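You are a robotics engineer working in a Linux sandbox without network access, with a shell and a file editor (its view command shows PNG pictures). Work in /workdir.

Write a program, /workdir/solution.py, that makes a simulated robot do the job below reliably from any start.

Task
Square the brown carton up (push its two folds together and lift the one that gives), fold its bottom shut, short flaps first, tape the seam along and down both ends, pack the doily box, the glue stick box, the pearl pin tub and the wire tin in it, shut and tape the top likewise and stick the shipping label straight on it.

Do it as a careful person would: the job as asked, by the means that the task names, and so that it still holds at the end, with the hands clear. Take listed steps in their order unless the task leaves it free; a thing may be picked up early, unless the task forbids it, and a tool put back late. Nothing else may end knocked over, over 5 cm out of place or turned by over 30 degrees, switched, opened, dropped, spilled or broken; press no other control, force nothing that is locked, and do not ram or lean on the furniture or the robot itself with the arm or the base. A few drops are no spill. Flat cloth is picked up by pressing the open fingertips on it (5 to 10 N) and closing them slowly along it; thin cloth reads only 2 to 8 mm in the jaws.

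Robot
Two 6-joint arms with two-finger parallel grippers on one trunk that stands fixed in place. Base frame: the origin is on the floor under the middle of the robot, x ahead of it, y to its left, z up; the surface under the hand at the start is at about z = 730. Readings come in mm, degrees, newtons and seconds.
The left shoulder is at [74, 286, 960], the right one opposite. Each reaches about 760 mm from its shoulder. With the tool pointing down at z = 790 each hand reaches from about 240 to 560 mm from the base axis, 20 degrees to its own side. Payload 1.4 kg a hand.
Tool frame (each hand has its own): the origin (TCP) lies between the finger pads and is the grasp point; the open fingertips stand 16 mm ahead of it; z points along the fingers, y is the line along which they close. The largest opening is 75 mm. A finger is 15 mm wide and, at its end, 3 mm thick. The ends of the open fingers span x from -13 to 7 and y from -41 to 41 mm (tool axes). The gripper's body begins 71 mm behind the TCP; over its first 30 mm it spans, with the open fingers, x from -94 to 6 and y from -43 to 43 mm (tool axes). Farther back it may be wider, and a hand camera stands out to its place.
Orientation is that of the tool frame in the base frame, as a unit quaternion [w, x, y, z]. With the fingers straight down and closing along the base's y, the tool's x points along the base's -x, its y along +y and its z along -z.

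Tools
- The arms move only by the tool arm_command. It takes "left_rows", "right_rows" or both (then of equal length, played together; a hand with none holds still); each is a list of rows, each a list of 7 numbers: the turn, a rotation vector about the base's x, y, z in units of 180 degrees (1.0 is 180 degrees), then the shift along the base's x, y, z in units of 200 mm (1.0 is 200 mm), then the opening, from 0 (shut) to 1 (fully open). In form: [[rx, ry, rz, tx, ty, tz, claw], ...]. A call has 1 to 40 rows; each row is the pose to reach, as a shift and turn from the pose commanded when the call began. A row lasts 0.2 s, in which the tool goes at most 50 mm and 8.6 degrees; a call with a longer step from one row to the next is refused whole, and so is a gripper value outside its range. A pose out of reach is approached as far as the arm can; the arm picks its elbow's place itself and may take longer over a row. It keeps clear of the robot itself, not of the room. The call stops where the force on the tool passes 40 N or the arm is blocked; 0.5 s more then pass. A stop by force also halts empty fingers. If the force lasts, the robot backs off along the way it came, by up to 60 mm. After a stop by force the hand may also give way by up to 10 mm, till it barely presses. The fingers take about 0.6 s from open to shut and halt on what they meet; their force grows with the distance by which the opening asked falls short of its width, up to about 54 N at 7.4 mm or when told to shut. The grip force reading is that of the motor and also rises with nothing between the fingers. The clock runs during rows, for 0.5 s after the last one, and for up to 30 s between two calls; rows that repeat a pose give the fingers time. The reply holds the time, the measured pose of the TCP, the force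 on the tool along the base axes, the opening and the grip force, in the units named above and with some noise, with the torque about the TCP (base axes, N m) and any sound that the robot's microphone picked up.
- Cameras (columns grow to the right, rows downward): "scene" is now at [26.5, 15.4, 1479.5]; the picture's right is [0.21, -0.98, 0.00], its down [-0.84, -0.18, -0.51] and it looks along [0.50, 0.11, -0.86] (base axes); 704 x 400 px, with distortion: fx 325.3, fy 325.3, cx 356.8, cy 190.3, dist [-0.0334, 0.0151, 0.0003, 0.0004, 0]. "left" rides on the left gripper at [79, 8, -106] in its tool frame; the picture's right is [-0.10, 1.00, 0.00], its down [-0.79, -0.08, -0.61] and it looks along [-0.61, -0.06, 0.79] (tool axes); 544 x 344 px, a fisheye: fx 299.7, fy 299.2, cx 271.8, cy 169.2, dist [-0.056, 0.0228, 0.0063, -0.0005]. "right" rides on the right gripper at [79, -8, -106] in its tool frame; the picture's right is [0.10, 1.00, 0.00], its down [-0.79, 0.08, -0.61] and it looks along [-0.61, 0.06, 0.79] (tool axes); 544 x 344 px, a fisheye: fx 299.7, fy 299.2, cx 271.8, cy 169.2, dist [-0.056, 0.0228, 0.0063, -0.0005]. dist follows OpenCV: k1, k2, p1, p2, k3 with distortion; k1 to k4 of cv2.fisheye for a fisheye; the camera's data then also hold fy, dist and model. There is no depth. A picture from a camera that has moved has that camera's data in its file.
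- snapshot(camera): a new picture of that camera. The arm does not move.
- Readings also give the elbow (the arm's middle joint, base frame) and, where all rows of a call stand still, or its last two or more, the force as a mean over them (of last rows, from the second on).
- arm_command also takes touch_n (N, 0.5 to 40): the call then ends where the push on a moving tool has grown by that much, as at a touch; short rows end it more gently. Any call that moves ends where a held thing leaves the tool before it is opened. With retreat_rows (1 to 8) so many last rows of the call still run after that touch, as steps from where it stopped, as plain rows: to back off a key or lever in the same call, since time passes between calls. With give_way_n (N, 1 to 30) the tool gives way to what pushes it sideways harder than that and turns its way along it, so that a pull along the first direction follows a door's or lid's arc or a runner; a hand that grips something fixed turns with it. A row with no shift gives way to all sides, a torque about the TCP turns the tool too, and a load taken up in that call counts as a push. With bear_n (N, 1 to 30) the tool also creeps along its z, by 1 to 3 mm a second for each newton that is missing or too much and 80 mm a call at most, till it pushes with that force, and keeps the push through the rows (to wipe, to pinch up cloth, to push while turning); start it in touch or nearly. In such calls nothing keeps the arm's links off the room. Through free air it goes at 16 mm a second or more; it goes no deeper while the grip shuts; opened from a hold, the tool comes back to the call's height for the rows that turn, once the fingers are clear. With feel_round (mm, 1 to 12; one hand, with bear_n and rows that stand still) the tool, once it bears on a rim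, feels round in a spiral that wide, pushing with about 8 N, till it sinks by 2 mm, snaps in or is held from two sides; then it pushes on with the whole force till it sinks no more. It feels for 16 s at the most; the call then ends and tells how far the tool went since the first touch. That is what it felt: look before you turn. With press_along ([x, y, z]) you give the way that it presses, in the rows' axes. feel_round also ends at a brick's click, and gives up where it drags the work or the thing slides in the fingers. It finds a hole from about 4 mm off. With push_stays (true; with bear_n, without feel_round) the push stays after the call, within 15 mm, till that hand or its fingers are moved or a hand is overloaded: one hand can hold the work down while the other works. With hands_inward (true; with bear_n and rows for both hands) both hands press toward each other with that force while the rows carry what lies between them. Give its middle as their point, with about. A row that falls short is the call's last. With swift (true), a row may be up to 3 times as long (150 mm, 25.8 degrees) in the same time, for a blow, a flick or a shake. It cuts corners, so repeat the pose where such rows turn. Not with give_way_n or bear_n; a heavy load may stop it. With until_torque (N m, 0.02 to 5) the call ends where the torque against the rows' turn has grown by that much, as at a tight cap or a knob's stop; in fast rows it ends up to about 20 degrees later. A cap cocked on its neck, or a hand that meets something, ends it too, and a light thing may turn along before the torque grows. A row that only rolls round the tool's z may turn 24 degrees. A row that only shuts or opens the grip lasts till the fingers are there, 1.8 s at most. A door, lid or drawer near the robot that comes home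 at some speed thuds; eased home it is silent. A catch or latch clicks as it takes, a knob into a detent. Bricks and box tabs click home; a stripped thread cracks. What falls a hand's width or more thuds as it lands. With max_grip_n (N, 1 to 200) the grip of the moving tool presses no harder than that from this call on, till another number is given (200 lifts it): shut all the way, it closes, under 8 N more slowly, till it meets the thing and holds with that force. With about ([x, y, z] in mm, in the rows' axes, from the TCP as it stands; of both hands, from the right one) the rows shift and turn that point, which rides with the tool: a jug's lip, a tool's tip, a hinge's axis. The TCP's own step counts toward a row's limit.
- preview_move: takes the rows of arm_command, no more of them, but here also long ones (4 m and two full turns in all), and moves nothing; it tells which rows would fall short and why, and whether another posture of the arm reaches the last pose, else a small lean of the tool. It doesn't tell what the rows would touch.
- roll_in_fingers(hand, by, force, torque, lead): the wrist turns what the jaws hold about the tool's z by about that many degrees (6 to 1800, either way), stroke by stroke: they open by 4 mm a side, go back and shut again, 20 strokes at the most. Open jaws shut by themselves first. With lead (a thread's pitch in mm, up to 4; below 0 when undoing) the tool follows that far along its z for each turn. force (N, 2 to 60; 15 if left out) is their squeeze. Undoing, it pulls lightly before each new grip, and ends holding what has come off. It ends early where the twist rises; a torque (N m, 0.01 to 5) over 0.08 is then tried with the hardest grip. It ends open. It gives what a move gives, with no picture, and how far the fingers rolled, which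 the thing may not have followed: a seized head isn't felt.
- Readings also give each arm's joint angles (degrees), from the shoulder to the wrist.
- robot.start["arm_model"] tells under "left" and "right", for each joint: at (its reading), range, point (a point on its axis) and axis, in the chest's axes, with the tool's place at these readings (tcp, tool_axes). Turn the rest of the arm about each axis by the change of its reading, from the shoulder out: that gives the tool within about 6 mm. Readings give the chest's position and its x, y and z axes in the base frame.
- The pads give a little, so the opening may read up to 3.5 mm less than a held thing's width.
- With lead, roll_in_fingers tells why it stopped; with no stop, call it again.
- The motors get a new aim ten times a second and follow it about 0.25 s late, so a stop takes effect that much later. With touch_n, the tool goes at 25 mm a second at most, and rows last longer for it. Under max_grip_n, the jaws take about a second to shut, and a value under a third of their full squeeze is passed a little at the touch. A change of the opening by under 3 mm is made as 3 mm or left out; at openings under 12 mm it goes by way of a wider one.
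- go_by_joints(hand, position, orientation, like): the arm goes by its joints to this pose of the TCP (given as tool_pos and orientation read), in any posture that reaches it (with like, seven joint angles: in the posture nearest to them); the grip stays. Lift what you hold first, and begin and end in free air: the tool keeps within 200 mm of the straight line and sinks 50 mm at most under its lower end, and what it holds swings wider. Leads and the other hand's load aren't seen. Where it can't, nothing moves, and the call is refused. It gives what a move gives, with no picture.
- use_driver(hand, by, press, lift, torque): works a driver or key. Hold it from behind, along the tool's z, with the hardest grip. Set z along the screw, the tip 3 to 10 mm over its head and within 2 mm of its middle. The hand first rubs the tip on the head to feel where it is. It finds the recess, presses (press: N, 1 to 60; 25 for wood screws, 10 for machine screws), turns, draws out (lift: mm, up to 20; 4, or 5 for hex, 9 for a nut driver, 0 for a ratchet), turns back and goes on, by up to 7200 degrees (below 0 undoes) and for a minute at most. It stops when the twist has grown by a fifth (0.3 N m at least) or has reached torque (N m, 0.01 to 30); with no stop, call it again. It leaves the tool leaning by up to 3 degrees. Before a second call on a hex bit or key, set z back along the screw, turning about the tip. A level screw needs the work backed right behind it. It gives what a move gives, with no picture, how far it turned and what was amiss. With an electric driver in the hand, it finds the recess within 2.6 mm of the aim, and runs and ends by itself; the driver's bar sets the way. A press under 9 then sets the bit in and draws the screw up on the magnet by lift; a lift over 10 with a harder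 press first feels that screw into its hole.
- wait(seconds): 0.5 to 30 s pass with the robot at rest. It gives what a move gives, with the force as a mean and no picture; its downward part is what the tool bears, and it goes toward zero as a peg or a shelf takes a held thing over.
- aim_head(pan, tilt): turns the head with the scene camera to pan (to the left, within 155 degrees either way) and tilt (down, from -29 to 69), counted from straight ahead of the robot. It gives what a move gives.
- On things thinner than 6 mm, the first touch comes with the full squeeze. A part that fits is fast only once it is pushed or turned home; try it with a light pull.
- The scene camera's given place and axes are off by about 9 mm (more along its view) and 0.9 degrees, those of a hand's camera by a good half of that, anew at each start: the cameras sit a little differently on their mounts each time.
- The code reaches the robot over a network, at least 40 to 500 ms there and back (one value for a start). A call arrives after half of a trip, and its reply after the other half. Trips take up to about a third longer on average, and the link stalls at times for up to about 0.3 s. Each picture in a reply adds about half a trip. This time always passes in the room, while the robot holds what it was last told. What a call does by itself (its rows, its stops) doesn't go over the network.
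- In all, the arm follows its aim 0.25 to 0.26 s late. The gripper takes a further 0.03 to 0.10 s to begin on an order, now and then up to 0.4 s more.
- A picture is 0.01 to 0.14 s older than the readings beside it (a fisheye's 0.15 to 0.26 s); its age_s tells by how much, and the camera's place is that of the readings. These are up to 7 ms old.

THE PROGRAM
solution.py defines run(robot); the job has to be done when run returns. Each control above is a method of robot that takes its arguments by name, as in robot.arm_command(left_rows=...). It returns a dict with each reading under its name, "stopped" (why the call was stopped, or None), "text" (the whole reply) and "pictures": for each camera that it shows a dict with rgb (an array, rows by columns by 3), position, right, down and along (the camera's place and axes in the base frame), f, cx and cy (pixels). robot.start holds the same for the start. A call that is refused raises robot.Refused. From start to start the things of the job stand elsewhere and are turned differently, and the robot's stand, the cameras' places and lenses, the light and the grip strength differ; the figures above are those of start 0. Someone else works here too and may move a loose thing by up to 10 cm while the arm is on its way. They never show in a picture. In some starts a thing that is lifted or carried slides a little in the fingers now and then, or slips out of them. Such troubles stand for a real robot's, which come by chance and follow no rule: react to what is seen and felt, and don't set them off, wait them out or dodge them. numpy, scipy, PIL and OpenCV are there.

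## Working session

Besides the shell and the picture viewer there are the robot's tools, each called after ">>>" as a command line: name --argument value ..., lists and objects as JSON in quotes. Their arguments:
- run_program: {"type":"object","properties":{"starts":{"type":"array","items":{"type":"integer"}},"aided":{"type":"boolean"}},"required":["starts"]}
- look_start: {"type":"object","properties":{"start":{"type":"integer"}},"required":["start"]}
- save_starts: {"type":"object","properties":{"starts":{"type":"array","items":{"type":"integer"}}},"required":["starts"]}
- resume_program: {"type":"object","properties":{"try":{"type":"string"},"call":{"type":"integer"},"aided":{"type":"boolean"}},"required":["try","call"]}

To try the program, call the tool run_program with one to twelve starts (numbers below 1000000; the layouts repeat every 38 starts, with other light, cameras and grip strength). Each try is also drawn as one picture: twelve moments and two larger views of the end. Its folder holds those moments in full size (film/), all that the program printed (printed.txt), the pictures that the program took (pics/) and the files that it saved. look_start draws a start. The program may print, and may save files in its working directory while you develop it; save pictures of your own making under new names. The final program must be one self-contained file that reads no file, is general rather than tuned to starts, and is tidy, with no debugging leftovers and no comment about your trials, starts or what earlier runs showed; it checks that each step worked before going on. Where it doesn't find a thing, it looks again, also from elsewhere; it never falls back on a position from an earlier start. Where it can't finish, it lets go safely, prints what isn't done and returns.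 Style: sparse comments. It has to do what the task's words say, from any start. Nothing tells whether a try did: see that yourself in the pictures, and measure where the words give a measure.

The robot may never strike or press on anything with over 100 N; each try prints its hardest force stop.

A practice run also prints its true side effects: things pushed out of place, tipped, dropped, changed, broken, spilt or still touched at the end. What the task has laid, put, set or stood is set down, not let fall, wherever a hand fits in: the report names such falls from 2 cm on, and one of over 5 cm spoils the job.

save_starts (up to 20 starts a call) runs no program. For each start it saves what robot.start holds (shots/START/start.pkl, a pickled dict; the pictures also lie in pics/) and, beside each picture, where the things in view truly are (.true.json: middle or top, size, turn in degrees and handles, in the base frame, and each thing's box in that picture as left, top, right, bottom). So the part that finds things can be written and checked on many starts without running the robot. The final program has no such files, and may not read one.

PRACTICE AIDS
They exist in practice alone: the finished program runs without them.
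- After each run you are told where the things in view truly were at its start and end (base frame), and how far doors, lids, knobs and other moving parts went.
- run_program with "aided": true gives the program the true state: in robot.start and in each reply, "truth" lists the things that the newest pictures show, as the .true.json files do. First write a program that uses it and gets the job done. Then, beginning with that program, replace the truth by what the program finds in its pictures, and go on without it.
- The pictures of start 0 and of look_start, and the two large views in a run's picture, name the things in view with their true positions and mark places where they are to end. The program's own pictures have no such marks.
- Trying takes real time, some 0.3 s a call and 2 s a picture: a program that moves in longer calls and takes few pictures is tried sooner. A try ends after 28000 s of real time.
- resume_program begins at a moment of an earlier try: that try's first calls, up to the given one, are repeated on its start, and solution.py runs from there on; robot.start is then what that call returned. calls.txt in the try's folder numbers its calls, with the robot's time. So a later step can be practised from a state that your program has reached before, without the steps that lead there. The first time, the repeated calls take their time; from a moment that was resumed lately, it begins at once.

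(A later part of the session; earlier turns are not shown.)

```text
start 8009: the program ran to its end; ended at 10 s after 8 calls; force stops 0; side effects: none; picture: runs/162_start8009/film.png
truly, at the start (base frame, mm): brown carton middle [281.0, 27.0, 732.0], turned -70.0 degrees; doily box middle [400.0, 227.0, 746.0], turned 68.0 degrees; brown carton inside top [244.0, 14.0, 803.0], turned -70.0 degrees; glue stick box middle [227.0, 381.0, 741.0], turned 26.0 degrees; pearl pin tub middle [546.0, -166.0, 747.0], turned -32.0 degrees; wire tin middle [660.0, -282.0, 743.0], turned -63.0 degrees; shipping label middle [500.0, 349.0, 805.0], turned -70.0 degrees; teal tape gun middle [406.0, -374.0, 759.0], turned 28.0 degrees; brown carton left top flap middle [344.0, 82.0, 738.0], turned to 0.0 degrees (shut 90.0, open 0.0); brown carton left wall middle [271.0, 55.0, 738.0], turned to 2.0 degrees (shut 90.0, open 0.0); brown carton front top flap middle [358.0, 55.0, 732.0], turned to 0.0 degrees (shut 90.0, open 0.0); label feeder middle [524.0, 358.0, 767.0], turned -70.0 degrees; brown carton left bottom flap middle [198.0, 29.0, 738.0], turned to 0.0 degrees (shut 90.0, open 0.0); brown carton front bottom flap middle [205.0, -1.0, 732.0], turned to 0.0 degrees (shut 90.0, open 0.0); brown carton back top flap middle [405.0, -77.0, 741.0], turned to 0.0 degrees (shut 90.0, open 0.0); brown carton right bottom flap middle [266.0, -159.0, 734.0], turned to -0.0 degrees (shut 90.0, open 0.0)
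truly, at the end (base frame, mm): brown carton middle [281.0, 27.0, 732.0], turned -70.0 degrees; doily box middle [400.0, 227.0, 746.0], turned 68.0 degrees; brown carton inside top [244.0, 14.0, 803.0], turned -70.0 degrees; glue stick box middle [227.0, 381.0, 741.0], turned 26.0 degrees; pearl pin tub middle [546.0, -166.0, 747.0], turned -32.0 degrees; wire tin middle [660.0, -282.0, 743.0], turned -63.0 degrees; shipping label middle [500.0, 349.0, 805.0], turned -70.0 degrees; teal tape gun middle [406.0, -374.0, 759.0], turned 28.0 degrees; doily ruffle middle [179.0, 610.0, 769.0], turned 31.0 degrees; ribbon bow middle [284.0, 630.0, 762.0], turned 101.0 degrees; label feeder middle [524.0, 358.0, 767.0], turned -70.0 degrees; pick board middle [171.0, 652.0, 743.0], turned -79.0 degrees; doily ruffle middle [245.0, 710.0, 769.0], turned -63.0 degrees; doily ruffle middle [162.0, 694.0, 769.0], turned -110.0 degrees; brown carton right bottom flap middle [266.0, -159.0, 734.0], turned to -0.0 degrees (shut 90.0, open 0.0); brown carton back bottom flap middle [252.0, -132.0, 741.0], turned to 0.0 degrees (shut 90.0, open 0.0)
truly, parts that move: brown carton left top flap turns from 90 (shut) to 0 (open) degrees: 0 at the start, 0 to 0 on the way, 0 at the end; brown carton left wall turns from 90 (shut) to 0 (open) degrees: 2 at the start, 2 to 2 on the way, 2 at the end; brown carton front top flap turns from 90 (shut) to 0 (open) degrees: 0 at the start, 0 to 0 on the way, 0 at the end; brown carton left bottom flap turns from 90 (shut) to 0 (open) degrees: 0 at the start, 0 to 0 on the way, 0 at the end; brown carton front bottom flap turns from 90 (shut) to 0 (open) degrees: 0 at the start, 0 to 0 on the way, 0 at the end; brown carton back top flap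 turns from 90 (shut) to 0 (open) degrees: 0 at the start, 0 to 0 on the way, 0 at the end; brown carton right bottom flap turns from 90 (shut) to 0 (open) degrees: -0 at the start, -0 to -0 on the way, -0 at the end; brown carton back bottom flap turns from 90 (shut) to 0 (open) degrees: 0 at the start, 0 to 0 on the way, 0 at the end
Stopped: name 'distance_transform_edt' is not defined. Not done: finding the things, squaring the carton up, standing the carton up, folding the bottom shut, getting the tape gun ready, taping the bottom, turning the carton over, packing the glue stick box, packing the doily box, packing the wire tin, packing the pearl pin tub, folding the top shut, taping the top, sticking the label on, putting the tape gun back

start 8012: the program ran to its end; ended at 12 s after 8 calls; force stops 0; side effects: none; picture: runs/162_start8012/film.png
truly, at the start (base frame, mm): brown carton middle [306.0, 61.0, 732.0], turned -82.0 degrees; doily box middle [437.0, 261.0, 746.0], turned 166.0 degrees; brown carton inside top [267.0, 56.0, 803.0], turned -82.0 degrees; glue stick box middle [296.0, 402.0, 741.0], turned -3.0 degrees; pearl pin tub middle [534.0, -91.0, 747.0], turned -68.0 degrees; wire tin middle [616.0, -209.0, 743.0], turned -31.0 degrees; shipping label middle [527.0, 411.0, 805.0], turned -93.0 degrees; teal tape gun middle [440.0, -343.0, 759.0], turned 15.0 degrees; brown carton left wall middle [302.0, 91.0, 738.0], turned to 2.0 degrees (shut 90.0, open 0.0); brown carton left top flap middle [379.0, 102.0, 738.0], turned to 0.0 degrees (shut 90.0, open 0.0); brown carton left bottom flap middle [225.0, 80.0, 738.0], turned to 0.0 degrees (shut 90.0, open 0.0); brown carton front top flap middle [387.0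, 73.0, 732.0], turned to 0.0 degrees (shut 90.0, open 0.0); brown carton front bottom flap middle [226.0, 50.0, 732.0], turned to 0.0 degrees (shut 90.0, open 0.0); label feeder middle [553.0, 410.0, 767.0], turned -93.0 degrees; brown carton back wall middle [326.0, -77.0, 741.0], turned to 178.0 degrees (shut 90.0, open 0.0); brown carton back top flap middle [407.0, -66.0, 741.0], turned to 0.0 degrees (shut 90.0, open 0.0)
truly, at the end (base frame, mm): brown carton middle [306.0, 61.0, 732.0], turned -82.0 degrees; doily box middle [437.0, 261.0, 746.0], turned 166.0 degrees; brown carton inside top [267.0, 56.0, 803.0], turned -82.0 degrees; glue stick box middle [296.0, 402.0, 741.0], turned -3.0 degrees; pearl pin tub middle [534.0, -91.0, 747.0], turned -68.0 degrees; wire tin middle [616.0, -209.0, 743.0], turned -31.0 degrees; shipping label middle [527.0, 411.0, 805.0], turned -93.0 degrees; doily ruffle middle [214.0, 645.0, 769.0], turned 31.0 degrees; teal tape gun middle [440.0, -343.0, 759.0], turned 15.0 degrees; doily ruffle middle [132.0, 629.0, 769.0], turned -16.0 degrees; ribbon bow middle [320.0, 665.0, 762.0], turned 101.0 degrees; label feeder middle [553.0, 410.0, 767.0], turned -93.0 degrees; pick board middle [206.0, 687.0, 743.0], turned -79.0 degrees; doily ruffle middle [198.0, 729.0, 769.0], turned -110.0 degrees; doily ruffle middle [280.0, 745.0, 769.0], turned -63.0 degrees; brown carton left wall middle [302.0, 91.0, 738.0], turned to 2.0 degrees (shut 90.0, open 0.0)
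truly, parts that move: brown carton left wall turns from 90 (shut) to 0 (open) degrees: 2 at the start, 2 to 2 on the way, 2 at the end; brown carton left top flap turns from 90 (shut) to 0 (open) degrees: 0 at the start, 0 to 0 on the way, 0 at the end; brown carton left bottom flap turns from 90 (shut) to 0 (open) degrees: 0 at the start, 0 to 0 on the way, 0 at the end; brown carton front top flap turns from 90 (shut) to 0 (open) degrees: 0 at the start, 0 to 0 on the way, 0 at the end; brown carton front bottom flap turns from 90 (shut) to 0 (open) degrees: 0 at the start, 0 to 0 on the way, 0 at the end; brown carton back wall turns from 90 (shut) to 0 (open) degrees: 178 at the start, 178 to 178 on the way, 178 at the end; brown carton back top flap turns from 90 (shut) to 0 (open) degrees: 0 at the start, 0 to 0 on the way, 0 at the end
Stopped: name 'distance_transform_edt' is not defined. Not done: finding the things, squaring the carton up, standing the carton up, folding the bottom shut, getting the tape gun ready, taping the bottom, turning the carton over, packing the glue stick box, packing the doily box, packing the wire tin, packing the pearl pin tub, folding the top shut, taping the top, sticking the label on, putting the tape gun back

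start 8015: the program ran to its end; ended at 9 s after 8 calls; force stops 0; side effects: none; picture: runs/162_start8015/film.png
truly, at the start (base frame, mm): brown carton middle [431.0, -73.0, 732.0], turned -81.0 degrees; doily box middle [439.0, 168.0, 746.0], turned -38.0 degrees; brown carton inside top [392.0, -79.0, 803.0], turned -81.0 degrees; glue stick box middle [353.0, 294.0, 741.0], turned 138.0 degrees; pearl pin tub middle [680.0, -191.0, 747.0], turned -45.0 degrees; wire tin middle [763.0, -317.0, 743.0], turned 114.0 degrees; shipping label middle [593.0, 283.0, 805.0], turned -83.0 degrees; doily ruffle middle [238.0, 523.0, 769.0], turned -16.0 degrees; doily ruffle middle [320.0, 539.0, 769.0], turned 31.0 degrees; doily ruffle middle [221.0, 607.0, 769.0], turned -157.0 degrees; doily ruffle middle [304.0, 623.0, 769.0], turned -110.0 degrees; ribbon bow middle [426.0, 559.0, 762.0], turned 101.0 degrees; pick board middle [312.0, 581.0, 743.0], turned -79.0 degrees; doily ruffle middle [386.0, 639.0, 769.0], turned -63.0 degrees; brown carton right bottom flap middle [380.0, -253.0, 734.0], turned to -0.0 degrees (shut 90.0, open 0.0); brown carton back bottom flap middle [372.0, -224.0, 741.0], turned to 0.0 degrees (shut 90.0, open 0.0)
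truly, at the end (base frame, mm): brown carton middle [431.0, -73.0, 732.0], turned -81.0 degrees; doily box middle [439.0, 168.0, 746.0], turned -38.0 degrees; brown carton inside top [392.0, -79.0, 803.0], turned -81.0 degrees; glue stick box middle [353.0, 294.0, 741.0], turned 138.0 degrees; pearl pin tub middle [680.0, -191.0, 747.0], turned -45.0 degrees; wire tin middle [763.0, -317.0, 743.0], turned 114.0 degrees; shipping label middle [593.0, 283.0, 805.0], turned -83.0 degrees; doily ruffle middle [238.0, 523.0, 769.0], turned -16.0 degrees; doily ruffle middle [320.0, 539.0, 769.0], turned 31.0 degrees; doily ruffle middle [221.0, 607.0, 769.0], turned -157.0 degrees; ribbon bow middle [426.0, 559.0, 762.0], turned 101.0 degrees; doily ruffle middle [304.0, 623.0, 769.0], turned -110.0 degrees; pick board middle [312.0, 581.0, 743.0], turned -79.0 degrees; doily ruffle middle [386.0, 639.0, 769.0], turned -63.0 degrees; brown carton right bottom flap middle [380.0, -253.0, 734.0], turned to -0.0 degrees (shut 90.0, open 0.0); brown carton back bottom flap middle [372.0, -224.0, 741.0], turned to 0.0 degrees (shut 90.0, open 0.0)
truly, parts that move: brown carton right bottom flap turns from 90 (shut) to 0 (open) degrees: -0 at the start, -0 to -0 on the way, -0 at the end; brown carton back bottom flap turns from 90 (shut) to 0 (open) degrees: 0 at the start, 0 to 0 on the way, 0 at the end
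Stopped: name 'distance_transform_edt' is not defined. Not done: finding the things, squaring the carton up, standing the carton up, folding the bottom shut, getting the tape gun ready, taping the bottom, turning the carton over, packing the glue stick box, packing the doily box, packing the wire tin, packing the pearl pin tub, folding the top shut, taping the top, sticking the label on, putting the tape gun back

start 8018: the program ran to its end; ended at 10 s after 8 calls; force stops 0; side effects: none; picture: runs/162_start8018/film.png
truly, at the start (base frame, mm): brown carton middle [324.0, -78.0, 732.0], turned -70.0 degrees; doily box middle [226.0, 128.0, 746.0], turned -132.0 degrees; brown carton inside top [286.0, -91.0, 803.0], turned -70.0 degrees; glue stick box middle [236.0, 282.0, 741.0], turned 23.0 degrees; pearl pin tub middle [581.0, -277.0, 747.0], turned -10.0 degrees; wire tin middle [639.0, -344.0, 743.0], turned -171.0 degrees; shipping label middle [521.0, 232.0, 805.0], turned -92.0 degrees; brown carton left top flap middle [386.0, -23.0, 738.0], turned to 0.0 degrees (shut 90.0, open 0.0); brown carton left wall middle [313.0, -49.0, 738.0], turned to 2.0 degrees (shut 90.0, open 0.0); brown carton front top flap middle [400.0, -50.0, 732.0], turned to 0.0 degrees (shut 90.0, open 0.0); brown carton left bottom flap middle [241.0, -75.0, 738.0], turned to 0.0 degrees (shut 90.0, open 0.0); brown carton front bottom flap middle [247.0, -105.0, 732.0], turned to 0.0 degrees (shut 90.0, open 0.0); label feeder middle [547.0, 231.0, 767.0], turned -92.0 degrees; teal tape gun middle [451.0, -472.0, 759.0], turned 24.0 degrees; brown carton right bottom flap middle [308.0, -264.0, 734.0], turned to -0.0 degrees (shut 90.0, open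 0.0); brown carton back top flap middle [447.0, -182.0, 741.0], turned to 0.0 degrees (shut 90.0, open 0.0)
truly, at the end (base frame, mm): brown carton middle [324.0, -78.0, 732.0], turned -70.0 degrees; doily box middle [226.0, 128.0, 746.0], turned -132.0 degrees; brown carton inside top [286.0, -91.0, 803.0], turned -70.0 degrees; glue stick box middle [236.0, 282.0, 741.0], turned 23.0 degrees; pearl pin tub middle [581.0, -277.0, 747.0], turned -10.0 degrees; wire tin middle [639.0, -344.0, 743.0], turned -171.0 degrees; shipping label middle [521.0, 232.0, 805.0], turned -92.0 degrees; doily ruffle middle [214.0, 504.0, 769.0], turned 31.0 degrees; ribbon bow middle [320.0, 524.0, 762.0], turned 101.0 degrees; doily ruffle middle [132.0, 488.0, 769.0], turned -16.0 degrees; doily ruffle middle [280.0, 604.0, 769.0], turned -63.0 degrees; doily ruffle middle [198.0, 588.0, 769.0], turned -110.0 degrees; pick board middle [206.0, 546.0, 743.0], turned -79.0 degrees; teal tape gun middle [451.0, -472.0, 759.0], turned 24.0 degrees; brown carton back bottom flap middle [294.0, -237.0, 741.0], turned to 0.0 degrees (shut 90.0, open 0.0); brown carton back wall middle [371.0, -209.0, 741.0], turned to 178.0 degrees (shut 90.0, open 0.0)
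truly, parts that move: brown carton left top flap turns from 90 (shut) to 0 (open) degrees: 0 at the start, 0 to 0 on the way, 0 at the end; brown carton left wall turns from 90 (shut) to 0 (open) degrees: 2 at the start, 2 to 2 on the way, 2 at the end; brown carton front top flap turns from 90 (shut) to 0 (open) degrees: 0 at the start, 0 to 0 on the way, 0 at the end; brown carton left bottom flap turns from 90 (shut) to 0 (open) degrees: 0 at the start, 0 to 0 on the way, 0 at the end; brown carton front bottom flap turns from 90 (shut) to 0 (open) degrees: 0 at the start, 0 to 0 on the way, 0 at the end; brown carton right bottom flap turns from 90 (shut) to 0 (open) degrees: -0 at the start, -0 to -0 on the way, -0 at the end; brown carton back top flap turns from 90 (shut) to 0 (open) degrees: 0 at the start, 0 to 0 on the way, 0 at the end; brown carton back bottom flap turns from 90 (shut) to 0 (open) degrees: 0 at the start, 0 to 0 on the way, 0 at the end
Stopped: name 'distance_transform_edt' is not defined. Not done: finding the things, squaring the carton up, standing the carton up, folding the bottom shut, getting the tape gun ready, taping the bottom, turning the carton over, packing the glue stick box, packing the doily box, packing the wire tin, packing the pearl pin tub, folding the top shut, taping the top, sticking the label on, putting the tape gun back

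start 8021: the program ran to its end; ended at 10 s after 8 calls; force stops 0; side effects: none; picture: runs/162_start8021/film.png
truly, at the start (base frame, mm): doily box middle [642.0, 86.0, 746.0], turned -51.0 degrees; brown carton inside top [388.0, 114.0, 803.0], turned -124.0 degrees; glue stick box middle [723.0, 376.0, 741.0], turned -149.0 degrees; pearl pin tub middle [433.0, -229.0, 747.0], turned -12.0 degrees; wire tin middle [445.0, -408.0, 743.0], turned 155.0 degrees; shipping label middle [781.0, 205.0, 805.0], turned -135.0 degrees; brown carton back wall middle [343.0, -24.0, 741.0], turned to 178.0 degrees (shut 90.0, open 0.0); brown carton left bottom flap middle [374.0, 160.0, 738.0], turned to 0.0 degrees (shut 90.0, open 0.0); brown carton back top flap middle [410.0, -70.0, 741.0], turned to 0.0 degrees (shut 90.0, open 0.0); brown carton front bottom flap middle [354.0, 137.0, 732.0], turned to 0.0 degrees (shut 90.0, open 0.0); brown carton back bottom flap middle [275.0, 21.0, 741.0], turned to 0.0 degrees (shut 90.0, open 0.0); brown carton left wall middle [438.0, 117.0, 738.0], turned to 2.0 degrees (shut 90.0, open 0.0); brown carton front top flap middle [488.0, 46.0, 732.0], turned to 0.0 degrees (shut 90.0, open 0.0); brown carton left top flap middle [502.0, 74.0, 738.0], turned to 0.0 degrees (shut 90.0, open 0.0); teal tape gun middle [215.0, -301.0, 759.0], turned -24.0 degrees; leaflet middle [714.0, -214.0, 863.0], turned -124.0 degrees
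truly, at the end (base frame, mm): doily box middle [642.0, 86.0, 746.0], turned -51.0 degrees; brown carton inside top [388.0, 114.0, 803.0], turned -124.0 degrees; glue stick box middle [723.0, 376.0, 741.0], turned -149.0 degrees; pearl pin tub middle [433.0, -229.0, 747.0], turned -12.0 degrees; wire tin middle [445.0, -408.0, 743.0], turned 155.0 degrees; shipping label middle [781.0, 205.0, 805.0], turned -135.0 degrees; teal tape gun middle [215.0, -301.0, 759.0], turned -24.0 degrees; brown carton left bottom flap middle [374.0, 160.0, 738.0], turned to 0.0 degrees (shut 90.0, open 0.0); brown carton front bottom flap middle [354.0, 137.0, 732.0], turned to 0.0 degrees (shut 90.0, open 0.0); brown carton left wall middle [438.0, 117.0, 738.0], turned to 2.0 degrees (shut 90.0, open 0.0); brown carton right top flap middle [390.0, -92.0, 734.0], turned to -0.0 degrees (shut 90.0, open 0.0)
truly, parts that move: brown carton back wall turns from 90 (shut) to 0 (open) degrees: 178 at the start, 178 to 178 on the way, 178 at the end; brown carton left bottom flap turns from 90 (shut) to 0 (open) degrees: 0 at the start, 0 to 0 on the way, 0 at the end; brown carton back top flap turns from 90 (shut) to 0 (open) degrees: 0 at the start, 0 to 0 on the way, 0 at the end; brown carton front bottom flap turns from 90 (shut) to 0 (open) degrees: 0 at the start, 0 to 0 on the way, 0 at the end; brown carton back bottom flap turns from 90 (shut) to 0 (open) degrees: 0 at the start, 0 to 0 on the way, 0 at the end; brown carton left wall turns from 90 (shut) to 0 (open) degrees: 2 at the start, 2 to 2 on the way, 2 at the end; brown carton front top flap turns from 90 (shut) to 0 (open) degrees: 0 at the start, 0 to 0 on the way, 0 at the end; brown carton left top flap turns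 from 90 (shut) to 0 (open) degrees: 0 at the start, 0 to 0 on the way, 0 at the end
Stopped: name 'distance_transform_edt' is not defined. Not done: finding the things, squaring the carton up, standing the carton up, folding the bottom shut, getting the tape gun ready, taping the bottom, turning the carton over, packing the glue stick box, packing the doily box, packing the wire tin, packing the pearl pin tub, folding the top shut, taping the top, sticking the label on, putting the tape gun back

start 8024: the program ran to its end; ended at 11 s after 8 calls; force stops 0; side effects: none; picture: runs/162_start8024/film.png
truly, at the start (base frame, mm): brown carton middle [428.0, -118.0, 732.0], turned -79.0 degrees; doily box middle [341.0, 159.0, 746.0], turned 22.0 degrees; brown carton inside top [389.0, -125.0, 803.0], turned -79.0 degrees; glue stick box middle [407.0, 292.0, 741.0], turned -25.0 degrees; pearl pin tub middle [703.0, -320.0, 747.0], turned -118.0 degrees; wire tin middle [748.0, -397.0, 743.0], turned -61.0 degrees; shipping label middle [580.0, 295.0, 805.0], turned -113.0 degrees; brown carton back bottom flap middle [375.0, -271.0, 741.0], turned to 0.0 degrees (shut 90.0, open 0.0); brown carton front bottom flap middle [348.0, -134.0, 732.0], turned to 0.0 degrees (shut 90.0, open 0.0); brown carton left bottom flap middle [346.0, -103.0, 738.0], turned to 0.0 degrees (shut 90.0, open 0.0); brown carton back wall middle [455.0, -255.0, 741.0], turned to 178.0 degrees (shut 90.0, open 0.0); brown carton left wall middle [422.0, -88.0, 738.0], turned to 2.0 degrees (shut 90.0, open 0.0); brown carton left top flap middle [498.0, -73.0, 738.0], turned to 0.0 degrees (shut 90.0, open 0.0); brown carton back top flap middle [535.0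, -239.0, 741.0], turned to 0.0 degrees (shut 90.0, open 0.0); brown carton front top flap middle [507.0, -102.0, 732.0], turned to 0.0 degrees (shut 90.0, open 0.0); label feeder middle [603.0, 285.0, 767.0], turned -113.0 degrees
truly, at the end (base frame, mm): brown carton middle [428.0, -118.0, 732.0], turned -79.0 degrees; doily box middle [341.0, 159.0, 746.0], turned 22.0 degrees; brown carton inside top [389.0, -125.0, 803.0], turned -79.0 degrees; glue stick box middle [407.0, 292.0, 741.0], turned -25.0 degrees; pearl pin tub middle [703.0, -320.0, 747.0], turned -118.0 degrees; wire tin middle [748.0, -397.0, 743.0], turned -61.0 degrees; shipping label middle [580.0, 295.0, 805.0], turned -113.0 degrees; doily ruffle middle [285.0, 504.0, 769.0], turned 31.0 degrees; doily ruffle middle [202.0, 488.0, 769.0], turned -16.0 degrees; ribbon bow middle [390.0, 524.0, 762.0], turned 101.0 degrees; doily ruffle middle [268.0, 588.0, 769.0], turned -110.0 degrees; doily ruffle middle [186.0, 572.0, 769.0], turned -157.0 degrees; pick board middle [277.0, 546.0, 743.0], turned -79.0 degrees; doily ruffle middle [351.0, 604.0, 769.0], turned -63.0 degrees; brown carton right bottom flap middle [385.0, -300.0, 734.0], turned to -0.0 degrees (shut 90.0, open 0.0); brown carton back bottom flap middle [375.0, -271.0, 741.0], turned to 0.0 degrees (shut 90.0, open 0.0)
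truly, parts that move: brown carton back bottom flap turns from 90 (shut) to 0 (open) degrees: 0 at the start, 0 to 0 on the way, 0 at the end; brown carton front bottom flap turns from 90 (shut) to 0 (open) degrees: 0 at the start, 0 to 0 on the way, 0 at the end; brown carton left bottom flap turns from 90 (shut) to 0 (open) degrees: 0 at the start, 0 to 0 on the way, 0 at the end; brown carton back wall turns from 90 (shut) to 0 (open) degrees: 178 at the start, 178 to 178 on the way, 178 at the end; brown carton left wall turns from 90 (shut) to 0 (open) degrees: 2 at the start, 2 to 2 on the way, 2 at the end; brown carton left top flap turns from 90 (shut) to 0 (open) degrees: 0 at the start, 0 to 0 on the way, 0 at the end; brown carton back top flap turns from 90 (shut) to 0 (open) degrees: 0 at the start, 0 to 0 on the way, 0 at the end; brown carton front top flap turns from 90 (shut) to 0 (open) degrees: 0 at the start, 0 to 0 on the way, 0 at the end
Stopped: name 'distance_transform_edt' is not defined. Not done: finding the things, squaring the carton up, standing the carton up, folding the bottom shut, getting the tape gun ready, taping the bottom, turning the carton over, packing the glue stick box, packing the doily box, packing the wire tin, packing the pearl pin tub, folding the top shut, taping the top, sticking the label on, putting the tape gun back

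start 8027: the program ran to its end; ended at 10 s after 8 calls; force stops 0; side effects: none; picture: runs/162_start8027/film.png
truly, at the start (base frame, mm): brown carton middle [330.0, -93.0, 732.0], turned -61.0 degrees; doily box middle [431.0, 116.0, 746.0], turned -151.0 degrees; brown carton inside top [296.0, -113.0, 803.0], turned -61.0 degrees; glue stick box middle [339.0, 202.0, 741.0], turned 131.0 degrees; pearl pin tub middle [576.0, -238.0, 747.0], turned -53.0 degrees; wire tin middle [581.0, -337.0, 743.0], turned -138.0 degrees; shipping label middle [546.0, 307.0, 805.0], turned -126.0 degrees; doily ruffle middle [214.0, 504.0, 769.0], turned 31.0 degrees; ribbon bow middle [320.0, 524.0, 762.0], turned 101.0 degrees; doily ruffle middle [132.0, 488.0, 769.0], turned -16.0 degrees; doily ruffle middle [280.0, 604.0, 769.0], turned -63.0 degrees; doily ruffle middle [198.0, 588.0, 769.0], turned -110.0 degrees; pick board middle [206.0, 546.0, 743.0], turned -79.0 degrees; doily ruffle middle [115.0, 572.0, 769.0], turned -157.0 degrees; teal tape gun middle [436.0, -485.0, 759.0], turned 21.0 degrees; brown carton back bottom flap middle [327.0, -255.0, 741.0], turned to 0.0 degrees (shut 90.0, open 0.0)
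truly, at the end (base frame, mm): brown carton middle [330.0, -93.0, 732.0], turned -61.0 degrees; doily box middle [431.0, 116.0, 746.0], turned -151.0 degrees; brown carton inside top [296.0, -113.0, 803.0], turned -61.0 degrees; glue stick box middle [339.0, 202.0, 741.0], turned 131.0 degrees; pearl pin tub middle [576.0, -238.0, 747.0], turned -53.0 degrees; wire tin middle [581.0, -337.0, 743.0], turned -138.0 degrees; shipping label middle [546.0, 307.0, 805.0], turned -126.0 degrees; doily ruffle middle [214.0, 504.0, 769.0], turned 31.0 degrees; ribbon bow middle [320.0, 524.0, 762.0], turned 101.0 degrees; doily ruffle middle [132.0, 488.0, 769.0], turned -16.0 degrees; doily ruffle middle [280.0, 604.0, 769.0], turned -63.0 degrees; doily ruffle middle [198.0, 588.0, 769.0], turned -110.0 degrees; pick board middle [206.0, 546.0, 743.0], turned -79.0 degrees; teal tape gun middle [436.0, -485.0, 759.0], turned 21.0 degrees; doily ruffle middle [115.0, 572.0, 769.0], turned -157.0 degrees; brown carton back bottom flap middle [327.0, -255.0, 741.0], turned to 0.0 degrees (shut 90.0, open 0.0)
truly, parts that move: brown carton back bottom flap turns from 90 (shut) to 0 (open) degrees: 0 at the start, 0 to 0 on the way, 0 at the end
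Stopped: name 'distance_transform_edt' is not defined. Not done: finding the things, squaring the carton up, standing the carton up, folding the bottom shut, getting the tape gun ready, taping the bottom, turning the carton over, packing the glue stick box, packing the doily box, packing the wire tin, packing the pearl pin tub, folding the top shut, taping the top, sticking the label on, putting the tape gun back

start 8030: the program ran to its end; ended at 11 s after 8 calls; force stops 0; side effects: none; picture: runs/162_start8030/film.png
truly, at the start (base frame, mm): brown carton middle [352.0, -94.0, 732.0], turned -71.0 degrees; doily box middle [457.0, 192.0, 746.0], turned 98.0 degrees; brown carton inside top [315.0, -108.0, 803.0], turned -71.0 degrees; glue stick box middle [370.0, 343.0, 741.0], turned -96.0 degrees; pearl pin tub middle [611.0, -205.0, 747.0], turned -66.0 degrees; wire tin middle [634.0, -303.0, 743.0], turned -72.0 degrees; shipping label middle [537.0, 329.0, 805.0], turned -108.0 degrees; ribbon bow middle [320.0, 595.0, 762.0], turned 101.0 degrees; doily ruffle middle [214.0, 574.0, 769.0], turned 31.0 degrees; doily ruffle middle [280.0, 675.0, 769.0], turned -63.0 degrees; doily ruffle middle [198.0, 659.0, 769.0], turned -110.0 degrees; pick board middle [206.0, 617.0, 743.0], turned -79.0 degrees; doily ruffle middle [132.0, 558.0, 769.0], turned -16.0 degrees; teal tape gun middle [435.0, -413.0, 759.0], turned 18.0 degrees; doily ruffle middle [115.0, 643.0, 769.0], turned -157.0 degrees; brown carton right bottom flap middle [335.0, -280.0, 734.0], turned to -0.0 degrees (shut 90.0, open 0.0)
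truly, at the end (base frame, mm): brown carton middle [352.0, -94.0, 732.0], turned -71.0 degrees; doily box middle [457.0, 192.0, 746.0], turned 98.0 degrees; brown carton inside top [315.0, -108.0, 803.0], turned -71.0 degrees; glue stick box middle [370.0, 343.0, 741.0], turned -96.0 degrees; pearl pin tub middle [611.0, -205.0, 747.0], turned -66.0 degrees; wire tin middle [634.0, -303.0, 743.0], turned -72.0 degrees; shipping label middle [537.0, 329.0, 805.0], turned -108.0 degrees; doily ruffle middle [214.0, 574.0, 769.0], turned 31.0 degrees; ribbon bow middle [320.0, 595.0, 762.0], turned 101.0 degrees; doily ruffle middle [132.0, 558.0, 769.0], turned -16.0 degrees; teal tape gun middle [435.0, -413.0, 759.0], turned 18.0 degrees; brown carton back bottom flap middle [321.0, -253.0, 741.0], turned to 0.0 degrees (shut 90.0, open 0.0); doily ruffle middle [198.0, 659.0, 769.0], turned -110.0 degrees; pick board middle [206.0, 617.0, 743.0], turned -79.0 degrees; doily ruffle middle [280.0, 675.0, 769.0], turned -63.0 degrees; brown carton back wall middle [398.0, -227.0, 741.0], turned to 178.0 degrees (shut 90.0, open 0.0)
truly, parts that move: brown carton right bottom flap turns from 90 (shut) to 0 (open) degrees: -0 at the start, -0 to -0 on the way, -0 at the end; brown carton back bottom flap turns from 90 (shut) to 0 (open) degrees: 0 at the start, 0 to 0 on the way, 0 at the end; brown carton back wall turns from 90 (shut) to 0 (open) degrees: 178 at the start, 178 to 178 on the way, 178 at the end
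Stopped: name 'distance_transform_edt' is not defined. Not done: finding the things, squaring the carton up, standing the carton up, folding the bottom shut, getting the tape gun ready, taping the bottom, turning the carton over, packing the glue stick box, packing the doily box, packing the wire tin, packing the pearl pin tub, folding the top shut, taping the top, sticking the label on, putting the tape gun back

start 8033: the program ran to its end; ended at 10 s after 8 calls; force stops 0; side effects: none; picture: runs/162_start8033/film.png
truly, at the start (base frame, mm): brown carton middle [344.0, -55.0, 732.0], turned -79.0 degrees; doily box middle [384.0, 159.0, 746.0], turned -24.0 degrees; brown carton inside top [305.0, -62.0, 803.0], turned -79.0 degrees; glue stick box middle [213.0, 169.0, 741.0], turned -135.0 degrees; pearl pin tub middle [554.0, -174.0, 747.0], turned -58.0 degrees; wire tin middle [647.0, -261.0, 743.0], turned 137.0 degrees; shipping label middle [553.0, 342.0, 805.0], turned -74.0 degrees; brown carton back wall middle [370.0, -192.0, 741.0], turned to 178.0 degrees (shut 90.0, open 0.0); brown carton back bottom flap middle [290.0, -207.0, 741.0], turned to 0.0 degrees (shut 90.0, open 0.0); brown carton back top flap middle [450.0, -177.0, 741.0], turned to 0.0 degrees (shut 90.0, open 0.0); brown carton front bottom flap middle [264.0, -70.0, 732.0], turned to 0.0 degrees (shut 90.0, open 0.0); brown carton left wall middle [338.0, -25.0, 738.0], turned to 2.0 degrees (shut 90.0, open 0.0); brown carton left bottom flap middle [262.0, -40.0, 738.0], turned to 0.0 degrees (shut 90.0, open 0.0); brown carton front top flap middle [424.0, -40.0, 732.0], turned to 0.0 degrees (shut 90.0, open 0.0); brown carton left top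 flap middle [414.0, -11.0, 738.0], turned to 0.0 degrees (shut 90.0, open 0.0); teal tape gun middle [436.0, -399.0, 759.0], turned 25.0 degrees
truly, at the end (base frame, mm): brown carton middle [344.0, -55.0, 732.0], turned -79.0 degrees; doily box middle [384.0, 159.0, 746.0], turned -24.0 degrees; brown carton inside top [305.0, -62.0, 803.0], turned -79.0 degrees; glue stick box middle [213.0, 169.0, 741.0], turned -135.0 degrees; pearl pin tub middle [554.0, -174.0, 747.0], turned -58.0 degrees; wire tin middle [647.0, -261.0, 743.0], turned 137.0 degrees; shipping label middle [553.0, 342.0, 805.0], turned -74.0 degrees; doily ruffle middle [214.0, 574.0, 769.0], turned 31.0 degrees; ribbon bow middle [320.0, 595.0, 762.0], turned 101.0 degrees; doily ruffle middle [132.0, 558.0, 769.0], turned -16.0 degrees; teal tape gun middle [436.0, -399.0, 759.0], turned 25.0 degrees; doily ruffle middle [198.0, 659.0, 769.0], turned -110.0 degrees; pick board middle [206.0, 617.0, 743.0], turned -79.0 degrees; brown carton right bottom flap middle [299.0, -236.0, 734.0], turned to -0.0 degrees (shut 90.0, open 0.0); doily ruffle middle [280.0, 675.0, 769.0], turned -63.0 degrees; brown carton back bottom flap middle [290.0, -207.0, 741.0], turned to 0.0 degrees (shut 90.0, open 0.0)
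truly, parts that move: brown carton back wall turns from 90 (shut) to 0 (open) degrees: 178 at the start, 178 to 178 on the way, 178 at the end; brown carton back bottom flap turns from 90 (shut) to 0 (open) degrees: 0 at the start, 0 to 0 on the way, 0 at the end; brown carton back top flap turns from 90 (shut) to 0 (open) degrees: 0 at the start, 0 to 0 on the way, 0 at the end; brown carton front bottom flap turns from 90 (shut) to 0 (open) degrees: 0 at the start, 0 to 0 on the way, 0 at the end; brown carton left wall turns from 90 (shut) to 0 (open) degrees: 2 at the start, 2 to 2 on the way, 2 at the end; brown carton left bottom flap turns from 90 (shut) to 0 (open) degrees: 0 at the start, 0 to 0 on the way, 0 at the end; brown carton front top flap turns from 90 (shut) to 0 (open) degrees: 0 at the start, 0 to 0 on the way, 0 at the end; brown carton left top flap turns from 90 (shut) to 0 (open) degrees: 0 at the start, 0 to 0 on the way, 0 at the end
Stopped: name 'distance_transform_edt' is not defined. Not done: finding the things, squaring the carton up, standing the carton up, folding the bottom shut, getting the tape gun ready, taping the bottom, turning the carton over, packing the glue stick box, packing the doily box, packing the wire tin, packing the pearl pin tub, folding the top shut, taping the top, sticking the label on, putting the tape gun back
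```

```bash
cd /workdir; cat build.py; head -18 solution.py; grep -n "^import\|^from" dev/{core,room,vision,shapes,eyes,job,tape,pack,main}.py
```

```text
"""Joins the dev modules into one file."""
import re, sys, ast
HEAD = '''"""Erects a carton, tapes its bottom, packs four items, tapes its top and labels it.

Lengths are in mm and angles in degrees, in the base frame. A pose is (position, axes); a place on the table is (c, yaw).
In the carton's frame u runs along its seam, from left to right, and v across it, away from the robot.
"""
import math
import re
from contextlib import suppress
from functools import partial
from itertools import product

import cv2
import numpy as np
from scipy.ndimage import binary_fill_holes, map_coordinates
from scipy.spatial.transform import Rotation as Rot
'''
PARTS = [('core', 'Arms and cameras'), ('room', 'Things and the room between them'), ('vision', "The carton's outline"),
         ('shapes', 'Colours'), ('eyes', 'Finding things'), ('job', 'Handling the carton'), ('tape', 'Taping'),
         ('pack', 'Packing and labelling'), ('main', 'The job')]
out = HEAD
for name, title in PARTS:
    lines = [l for l in open(f'/workdir/dev/{name}.py').read().split('\n')
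             if not (re.match(r'(from \S+ )?import ', l) or l.endswith('# dev') or l.strip().startswith(('trace(', 'fit.last')))]
    body = re.sub(r'\n{4,}', '\n\n\n', '\n'.join(lines)).strip('\n')
    out += f'\n\n# --- {title} ---\n\n' + ('\n' if body.startswith(('def ', 'class ')) else '') + body + '\n'
ast.parse(out)
open('/workdir/final.py', 'w').write(out)
tree = ast.parse(out)
names = [n.id for n in ast.walk(tree) if isinstance(n, ast.Name) and isinstance(n.ctx, ast.Load)] + [n.attr for n in ast.walk(tree) if isinstance(n, ast.Attribute) and isinstance(n.ctx, ast.Load)]
defs = [n.name for n in ast.walk(tree) if isinstance(n, (ast.FunctionDef, ast.ClassDef))] + [n.id for n in ast.walk(tree) if isinstance(n, ast.Name) and isinstance(n.ctx, ast.Store)] + [n.attr for n in ast.walk(tree) if isinstance(n, ast.Attribute) and isinstance(n.ctx, ast.Store)]
top = [n.name for n in tree.body if isinstance(n, (ast.FunctionDef, ast.ClassDef))]
print(len(out.split('\n')), 'lines; longest', max(map(len, out.split('\n'))), '; unused:', sorted(set(defs) - set(names) - {'__init__', 'run', '_'}), '; twice:', {n for n in top if top.count(n) > 1})
"""Erects a carton, tapes its bottom, packs four items, tapes its top and labels it.

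Lengths are in mm and angles in degrees, in the base frame. A pose is (position, axes); a place on the table is (c, yaw).
In the carton's frame u runs along its seam, from left to right, and v across it, away from the robot.
"""
import math
import re
from contextlib import suppress
from functools import partial
from itertools import product

import cv2
import numpy as np
from scipy.ndimage import binary_fill_holes, map_coordinates
from scipy.spatial.transform import Rotation as Rot


# --- Arms and cameras ---
dev/core.py:1:import math
dev/core.py:2:import re
dev/core.py:3:from contextlib import suppress
dev/core.py:4:from functools import partial
dev/core.py:5:from itertools import product
dev/core.py:6:import numpy as np
dev/core.py:7:import cv2
dev/core.py:8:from scipy.spatial.transform import Rotation as Rot
dev/room.py:1:from core import *
dev/vision.py:1:from room import *
dev/shapes.py:1:from vision import *
dev/shapes.py:2:from scipy.ndimage import binary_fill_holes, distance_transform_edt, map_coordinates
dev/eyes.py:1:from shapes import *
dev/job.py:1:from eyes import *
dev/tape.py:1:from job import *
dev/pack.py:1:from tape import *
dev/main.py:1:from pack import *
```

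```bash
cd /workdir; sed -i 's/import binary_fill_holes, map_coordinates/import binary_fill_holes, distance_transform_edt, map_coordinates/' build.py; cat >> build.py <<'E'
import dis, builtins, types
space = {}
code = compile(out, 'final.py', 'exec'); exec(code, space)
def walk(c):
    yield c
    for k in c.co_consts:
        if isinstance(k, types.CodeType): yield from walk(k)
missing = {i.argval for c in walk(code) for i in dis.get_instructions(c) if i.opname == 'LOAD_GLOBAL'} - set(space) - set(dir(builtins))
print('undefined:', missing)
assert not missing
E
python3 build.py && cp final.py solution.py && cp final.py candidate_163.py; echo "--- lines dropped by the build:"; cat dev/{core,room,vision,shapes,eyes,job,tape,pack,main}.py | grep -vxFf final.py
```

```text
2396 lines; longest 146 ; unused: [] ; twice: set()
undefined: set()
--- lines dropped by the build:
TRACE = []  # dev
def trace(*a):  # dev
    TRACE and TRACE[0](*a)  # dev
from core import *
from room import *
    fit.last = marks, r, np.linalg.inv(J.T @ (J * w[:, None]) + 1e-9 * np.eye(len(x)))
from vision import *
from shapes import *
from eyes import *
            trace('fold', h, long, deg, round(lag), rig.pose(holder)[0] - was, rig.force(h))
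        trace('far', np.dot(far - c, v) - (WIDTH + BOARD) / 2)
from job import *
        trace('slid', by)
        trace('wall', roller(), rig.force('right') @ u)
            trace('top', roller(), rig.force('right'))
        trace('left wall', roller(), rig.force('right') @ u, sunk)
from tape import *
        trace('retrieve', worth, x, bed, room, p, R[:, 2] if ways else 0)
from pack import *
            trace('label', turned, share)
```

>>> run_program --starts '[8100,8103,8106,8108,8112,8115,8118,8121,8124,8127,8130,8135]' --aided false

```text
start 8100: the program ran to its end; ended at 1117 s after 542 calls; force stops 0; side effects: none; picture: runs/163_start8100/film.png
truly, at the start (base frame, mm): brown carton middle [428.0, -118.0, 732.0], turned -79.0 degrees; doily box middle [341.0, 159.0, 746.0], turned 22.0 degrees; brown carton inside top [389.0, -125.0, 803.0], turned -79.0 degrees; glue stick box middle [407.0, 292.0, 741.0], turned -25.0 degrees; pearl pin tub middle [703.0, -320.0, 747.0], turned -118.0 degrees; wire tin middle [748.0, -397.0, 743.0], turned -61.0 degrees; shipping label middle [580.0, 295.0, 805.0], turned -113.0 degrees; doily ruffle middle [285.0, 504.0, 769.0], turned 31.0 degrees; ribbon bow middle [390.0, 524.0, 762.0], turned 101.0 degrees; doily ruffle middle [351.0, 604.0, 769.0], turned -63.0 degrees; doily ruffle middle [268.0, 588.0, 769.0], turned -110.0 degrees; doily ruffle middle [202.0, 488.0, 769.0], turned -16.0 degrees; pick board middle [277.0, 546.0, 743.0], turned -79.0 degrees; doily ruffle middle [186.0, 572.0, 769.0], turned -157.0 degrees; brown carton right bottom flap middle [385.0, -300.0, 734.0], turned to -0.0 degrees (shut 90.0, open 0.0); brown carton back bottom flap middle [375.0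, -271.0, 741.0], turned to 0.0 degrees (shut 90.0, open 0.0)
truly, at the end (base frame, mm): brown carton middle [477.0, -16.0, 777.0], turned -51.0 degrees; shipping label middle [408.0, -74.0, 826.0], turned -143.0 degrees; doily ruffle middle [285.0, 504.0, 769.0], turned 31.0 degrees; doily ruffle middle [202.0, 488.0, 769.0], turned -16.0 degrees; ribbon bow middle [390.0, 524.0, 762.0], turned 101.0 degrees; doily ruffle middle [268.0, 588.0, 769.0], turned -110.0 degrees; doily ruffle middle [186.0, 572.0, 769.0], turned -157.0 degrees; pick board middle [277.0, 546.0, 743.0], turned -79.0 degrees; doily ruffle middle [351.0, 604.0, 769.0], turned -63.0 degrees; teal tape gun middle [497.0, -481.0, 759.0], turned 17.0 degrees; brown carton back wall middle [370.0, -112.0, 777.0], turned to 92.7 degrees (shut 90.0, open 0.0); brown carton back top flap middle [397.0, -89.0, 823.0], turned to 90.1 degrees (shut 90.0, open 0.0); label feeder middle [604.0, 285.0, 767.0], turned -113.0 degrees; brown carton right top flap middle [464.0, -116.0, 818.0], turned to 91.1 degrees (shut 90.0, open 0.0); brown carton right wall middle [488.0, -143.0, 777.0], turned to 87.3 degrees (shut 90.0, open 0.0)
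truly, parts that move: brown carton right bottom flap turns from 90 (shut) to 0 (open) degrees: -0 at the start, -0 to 159.3 on the way, 89.7 at the end; brown carton back bottom flap turns from 90 (shut) to 0 (open) degrees: 0 at the start, -2.1 to 90.4 on the way, 90 at the end; brown carton left wall turns from 90 (shut) to 0 (open) degrees: 2 at the start, 2 to 135 on the way, 87.3 at the end; brown carton left top flap turns from 90 (shut) to 0 (open) degrees: 0 at the start, -5.8 to 96.1 on the way, 89.8 at the end; brown carton left bottom flap turns from 90 (shut) to 0 (open) degrees: 0 at the start, -5.3 to 96.5 on the way, 89.7 at the end; brown carton front top flap turns from 90 (shut) to 0 (open) degrees: 0 at the start, -1.3 to 90.4 on the way, 90.2 at the end; brown carton front bottom flap turns from 90 (shut) to 0 (open) degrees: 0 at the start, 0 to 90.5 on the way, 90 at the end; brown carton back wall turns from 90 (shut) to 0 (open) degrees: 178 at the start, 45 to 178 on the way, 92.7 at the end
The carton is packed, taped and labelled.

start 8103: the program ran to its end; ended at 1148 s after 605 calls; force stops 0; side effects: none; picture: runs/163_start8103/film.png
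truly, at the start (base frame, mm): brown carton middle [330.0, -93.0, 732.0], turned -61.0 degrees; doily box middle [431.0, 116.0, 746.0], turned -151.0 degrees; brown carton inside top [296.0, -113.0, 803.0], turned -61.0 degrees; glue stick box middle [339.0, 202.0, 741.0], turned 131.0 degrees; pearl pin tub middle [576.0, -238.0, 747.0], turned -53.0 degrees; wire tin middle [581.0, -337.0, 743.0], turned -138.0 degrees; shipping label middle [546.0, 307.0, 805.0], turned -126.0 degrees; brown carton left top flap middle [383.0, -29.0, 738.0], turned to 0.0 degrees (shut 90.0, open 0.0); brown carton left wall middle [316.0, -67.0, 738.0], turned to 2.0 degrees (shut 90.0, open 0.0); brown carton front top flap middle [402.0, -54.0, 732.0], turned to 0.0 degrees (shut 90.0, open 0.0); brown carton left bottom flap middle [248.0, -105.0, 738.0], turned to 0.0 degrees (shut 90.0, open 0.0); brown carton front bottom flap middle [259.0, -133.0, 732.0], turned to 0.0 degrees (shut 90.0, open 0.0); teal tape gun middle [436.0, -485.0, 759.0], turned 21.0 degrees; brown carton back bottom flap middle [327.0, -255.0, 741.0], turned to 0.0 degrees (shut 90.0, open 0.0); brown carton back top flap middle [470.0, -176.0, 741.0], turned to 0.0 degrees (shut 90.0, open 0.0); brown carton back wall middle [398.0, -216.0, 741.0], turned to 178.0 degrees (shut 90.0, open 0.0)
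truly, at the end (base frame, mm): shipping label middle [403.0, -68.0, 826.0], turned -147.0 degrees; doily ruffle middle [214.0, 504.0, 769.0], turned 31.0 degrees; ribbon bow middle [320.0, 524.0, 762.0], turned 101.0 degrees; doily ruffle middle [132.0, 488.0, 769.0], turned -16.0 degrees; doily ruffle middle [198.0, 588.0, 769.0], turned -110.0 degrees; doily ruffle middle [280.0, 604.0, 769.0], turned -63.0 degrees; pick board middle [206.0, 546.0, 743.0], turned -79.0 degrees; teal tape gun middle [434.0, -484.0, 759.0], turned 21.0 degrees; doily ruffle middle [115.0, 572.0, 769.0], turned -157.0 degrees; label feeder middle [567.0, 292.0, 767.0], turned -126.0 degrees; brown carton back wall middle [361.0, -100.0, 777.0], turned to 92.7 degrees (shut 90.0, open 0.0); brown carton back top flap middle [390.0, -78.0, 823.0], turned to 90.1 degrees (shut 90.0, open 0.0); brown carton right top flap middle [455.0, -108.0, 819.0], turned to 90.8 degrees (shut 90.0, open 0.0); brown carton right wall middle [478.0, -136.0, 777.0], turned to 87.3 degrees (shut 90.0, open 0.0); brown carton left wall middle [356.0, 27.0, 777.0], turned to 87.3 degrees (shut 90.0, open 0.0)
truly, parts that move: brown carton left top flap turns from 90 (shut) to 0 (open) degrees: 0 at the start, -5.4 to 97.3 on the way, 89.8 at the end; brown carton left wall turns from 90 (shut) to 0 (open) degrees: 2 at the start, 2 to 135 on the way, 87.3 at the end; brown carton front top flap turns from 90 (shut) to 0 (open) degrees: 0 at the start, -1.6 to 90.3 on the way, 90.2 at the end; brown carton left bottom flap turns from 90 (shut) to 0 (open) degrees: 0 at the start, -5 to 97.8 on the way, 89.7 at the end; brown carton front bottom flap turns from 90 (shut) to 0 (open) degrees: 0 at the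 start, 0 to 90.4 on the way, 90 at the end; brown carton back bottom flap turns from 90 (shut) to 0 (open) degrees: 0 at the start, -1.3 to 90.3 on the way, 90 at the end; brown carton back top flap turns from 90 (shut) to 0 (open) degrees: 0 at the start, -0.9 to 90.4 on the way, 90.1 at the end; brown carton back wall turns from 90 (shut) to 0 (open) degrees: 178 at the start, 45 to 178 on the way, 92.7 at the end
The carton is packed, taped and labelled.

start 8106: the program ran to its end; ended at 1038 s after 552 calls; force stops 0; side effects: none; picture: runs/163_start8106/film.png
truly, at the start (base frame, mm): brown carton middle [352.0, -94.0, 732.0], turned -71.0 degrees; doily box middle [457.0, 192.0, 746.0], turned 98.0 degrees; brown carton inside top [315.0, -108.0, 803.0], turned -71.0 degrees; glue stick box middle [370.0, 343.0, 741.0], turned -96.0 degrees; pearl pin tub middle [611.0, -205.0, 747.0], turned -66.0 degrees; wire tin middle [634.0, -303.0, 743.0], turned -72.0 degrees; shipping label middle [537.0, 329.0, 805.0], turned -108.0 degrees; doily ruffle middle [214.0, 574.0, 769.0], turned 31.0 degrees; ribbon bow middle [320.0, 595.0, 762.0], turned 101.0 degrees; doily ruffle middle [132.0, 558.0, 769.0], turned -16.0 degrees; doily ruffle middle [198.0, 659.0, 769.0], turned -110.0 degrees; pick board middle [206.0, 617.0, 743.0], turned -79.0 degrees; doily ruffle middle [280.0, 675.0, 769.0], turned -63.0 degrees; doily ruffle middle [115.0, 643.0, 769.0], turned -157.0 degrees; teal tape gun middle [435.0, -413.0, 759.0], turned 18.0 degrees; brown carton back bottom flap middle [321.0, -253.0, 741.0], turned to 0.0 degrees (shut 90.0, open 0.0)
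truly, at the end (base frame, mm): brown carton middle [482.0, -8.0, 777.0], turned -51.0 degrees; shipping label middle [412.0, -64.0, 826.0], turned -141.0 degrees; doily ruffle middle [214.0, 574.0, 769.0], turned 31.0 degrees; ribbon bow middle [320.0, 595.0, 762.0], turned 101.0 degrees; doily ruffle middle [132.0, 558.0, 769.0], turned -16.0 degrees; teal tape gun middle [434.0, -413.0, 759.0], turned 18.0 degrees; doily ruffle middle [198.0, 659.0, 769.0], turned -110.0 degrees; pick board middle [206.0, 617.0, 743.0], turned -79.0 degrees; doily ruffle middle [280.0, 675.0, 769.0], turned -63.0 degrees; label feeder middle [562.0, 321.0, 767.0], turned -108.0 degrees; brown carton back wall middle [374.0, -103.0, 777.0], turned to 92.7 degrees (shut 90.0, open 0.0); brown carton back top flap middle [402.0, -81.0, 823.0], turned to 90.2 degrees (shut 90.0, open 0.0); brown carton right top flap middle [468.0, -108.0, 819.0], turned to 90.4 degrees (shut 90.0, open 0.0); brown carton right wall middle [492.0, -135.0, 777.0], turned to 87.3 degrees (shut 90.0, open 0.0)
truly, parts that move: brown carton back bottom flap turns from 90 (shut) to 0 (open) degrees: 0 at the start, -1.3 to 90.4 on the way, 90 at the end; brown carton back wall turns from 90 (shut) to 0 (open) degrees: 178 at the start, 45 to 178 on the way, 92.7 at the end; brown carton left top flap turns from 90 (shut) to 0 (open) degrees: 0 at the start, -5.3 to 95.4 on the way, 89.9 at the end; brown carton left wall turns from 90 (shut) to 0 (open) degrees: 2 at the start, 2 to 135 on the way, 87.3 at the end; brown carton front top flap turns from 90 (shut) to 0 (open) degrees: 0 at the start, -2.6 to 90.4 on the way, 90.2 at the end; brown carton left bottom flap turns from 90 (shut) to 0 (open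) degrees: 0 at the start, -5.2 to 96.7 on the way, 89.7 at the end; brown carton front bottom flap turns from 90 (shut) to 0 (open) degrees: 0 at the start, 0 to 90.5 on the way, 90 at the end; brown carton back top flap turns from 90 (shut) to 0 (open) degrees: 0 at the start, -1.8 to 90.4 on the way, 90.2 at the end
The carton is packed, taped and labelled.

start 8108: the program ran to its end; ended at 1009 s after 577 calls; force stops 0; side effects: none; picture: runs/163_start8108/film.png
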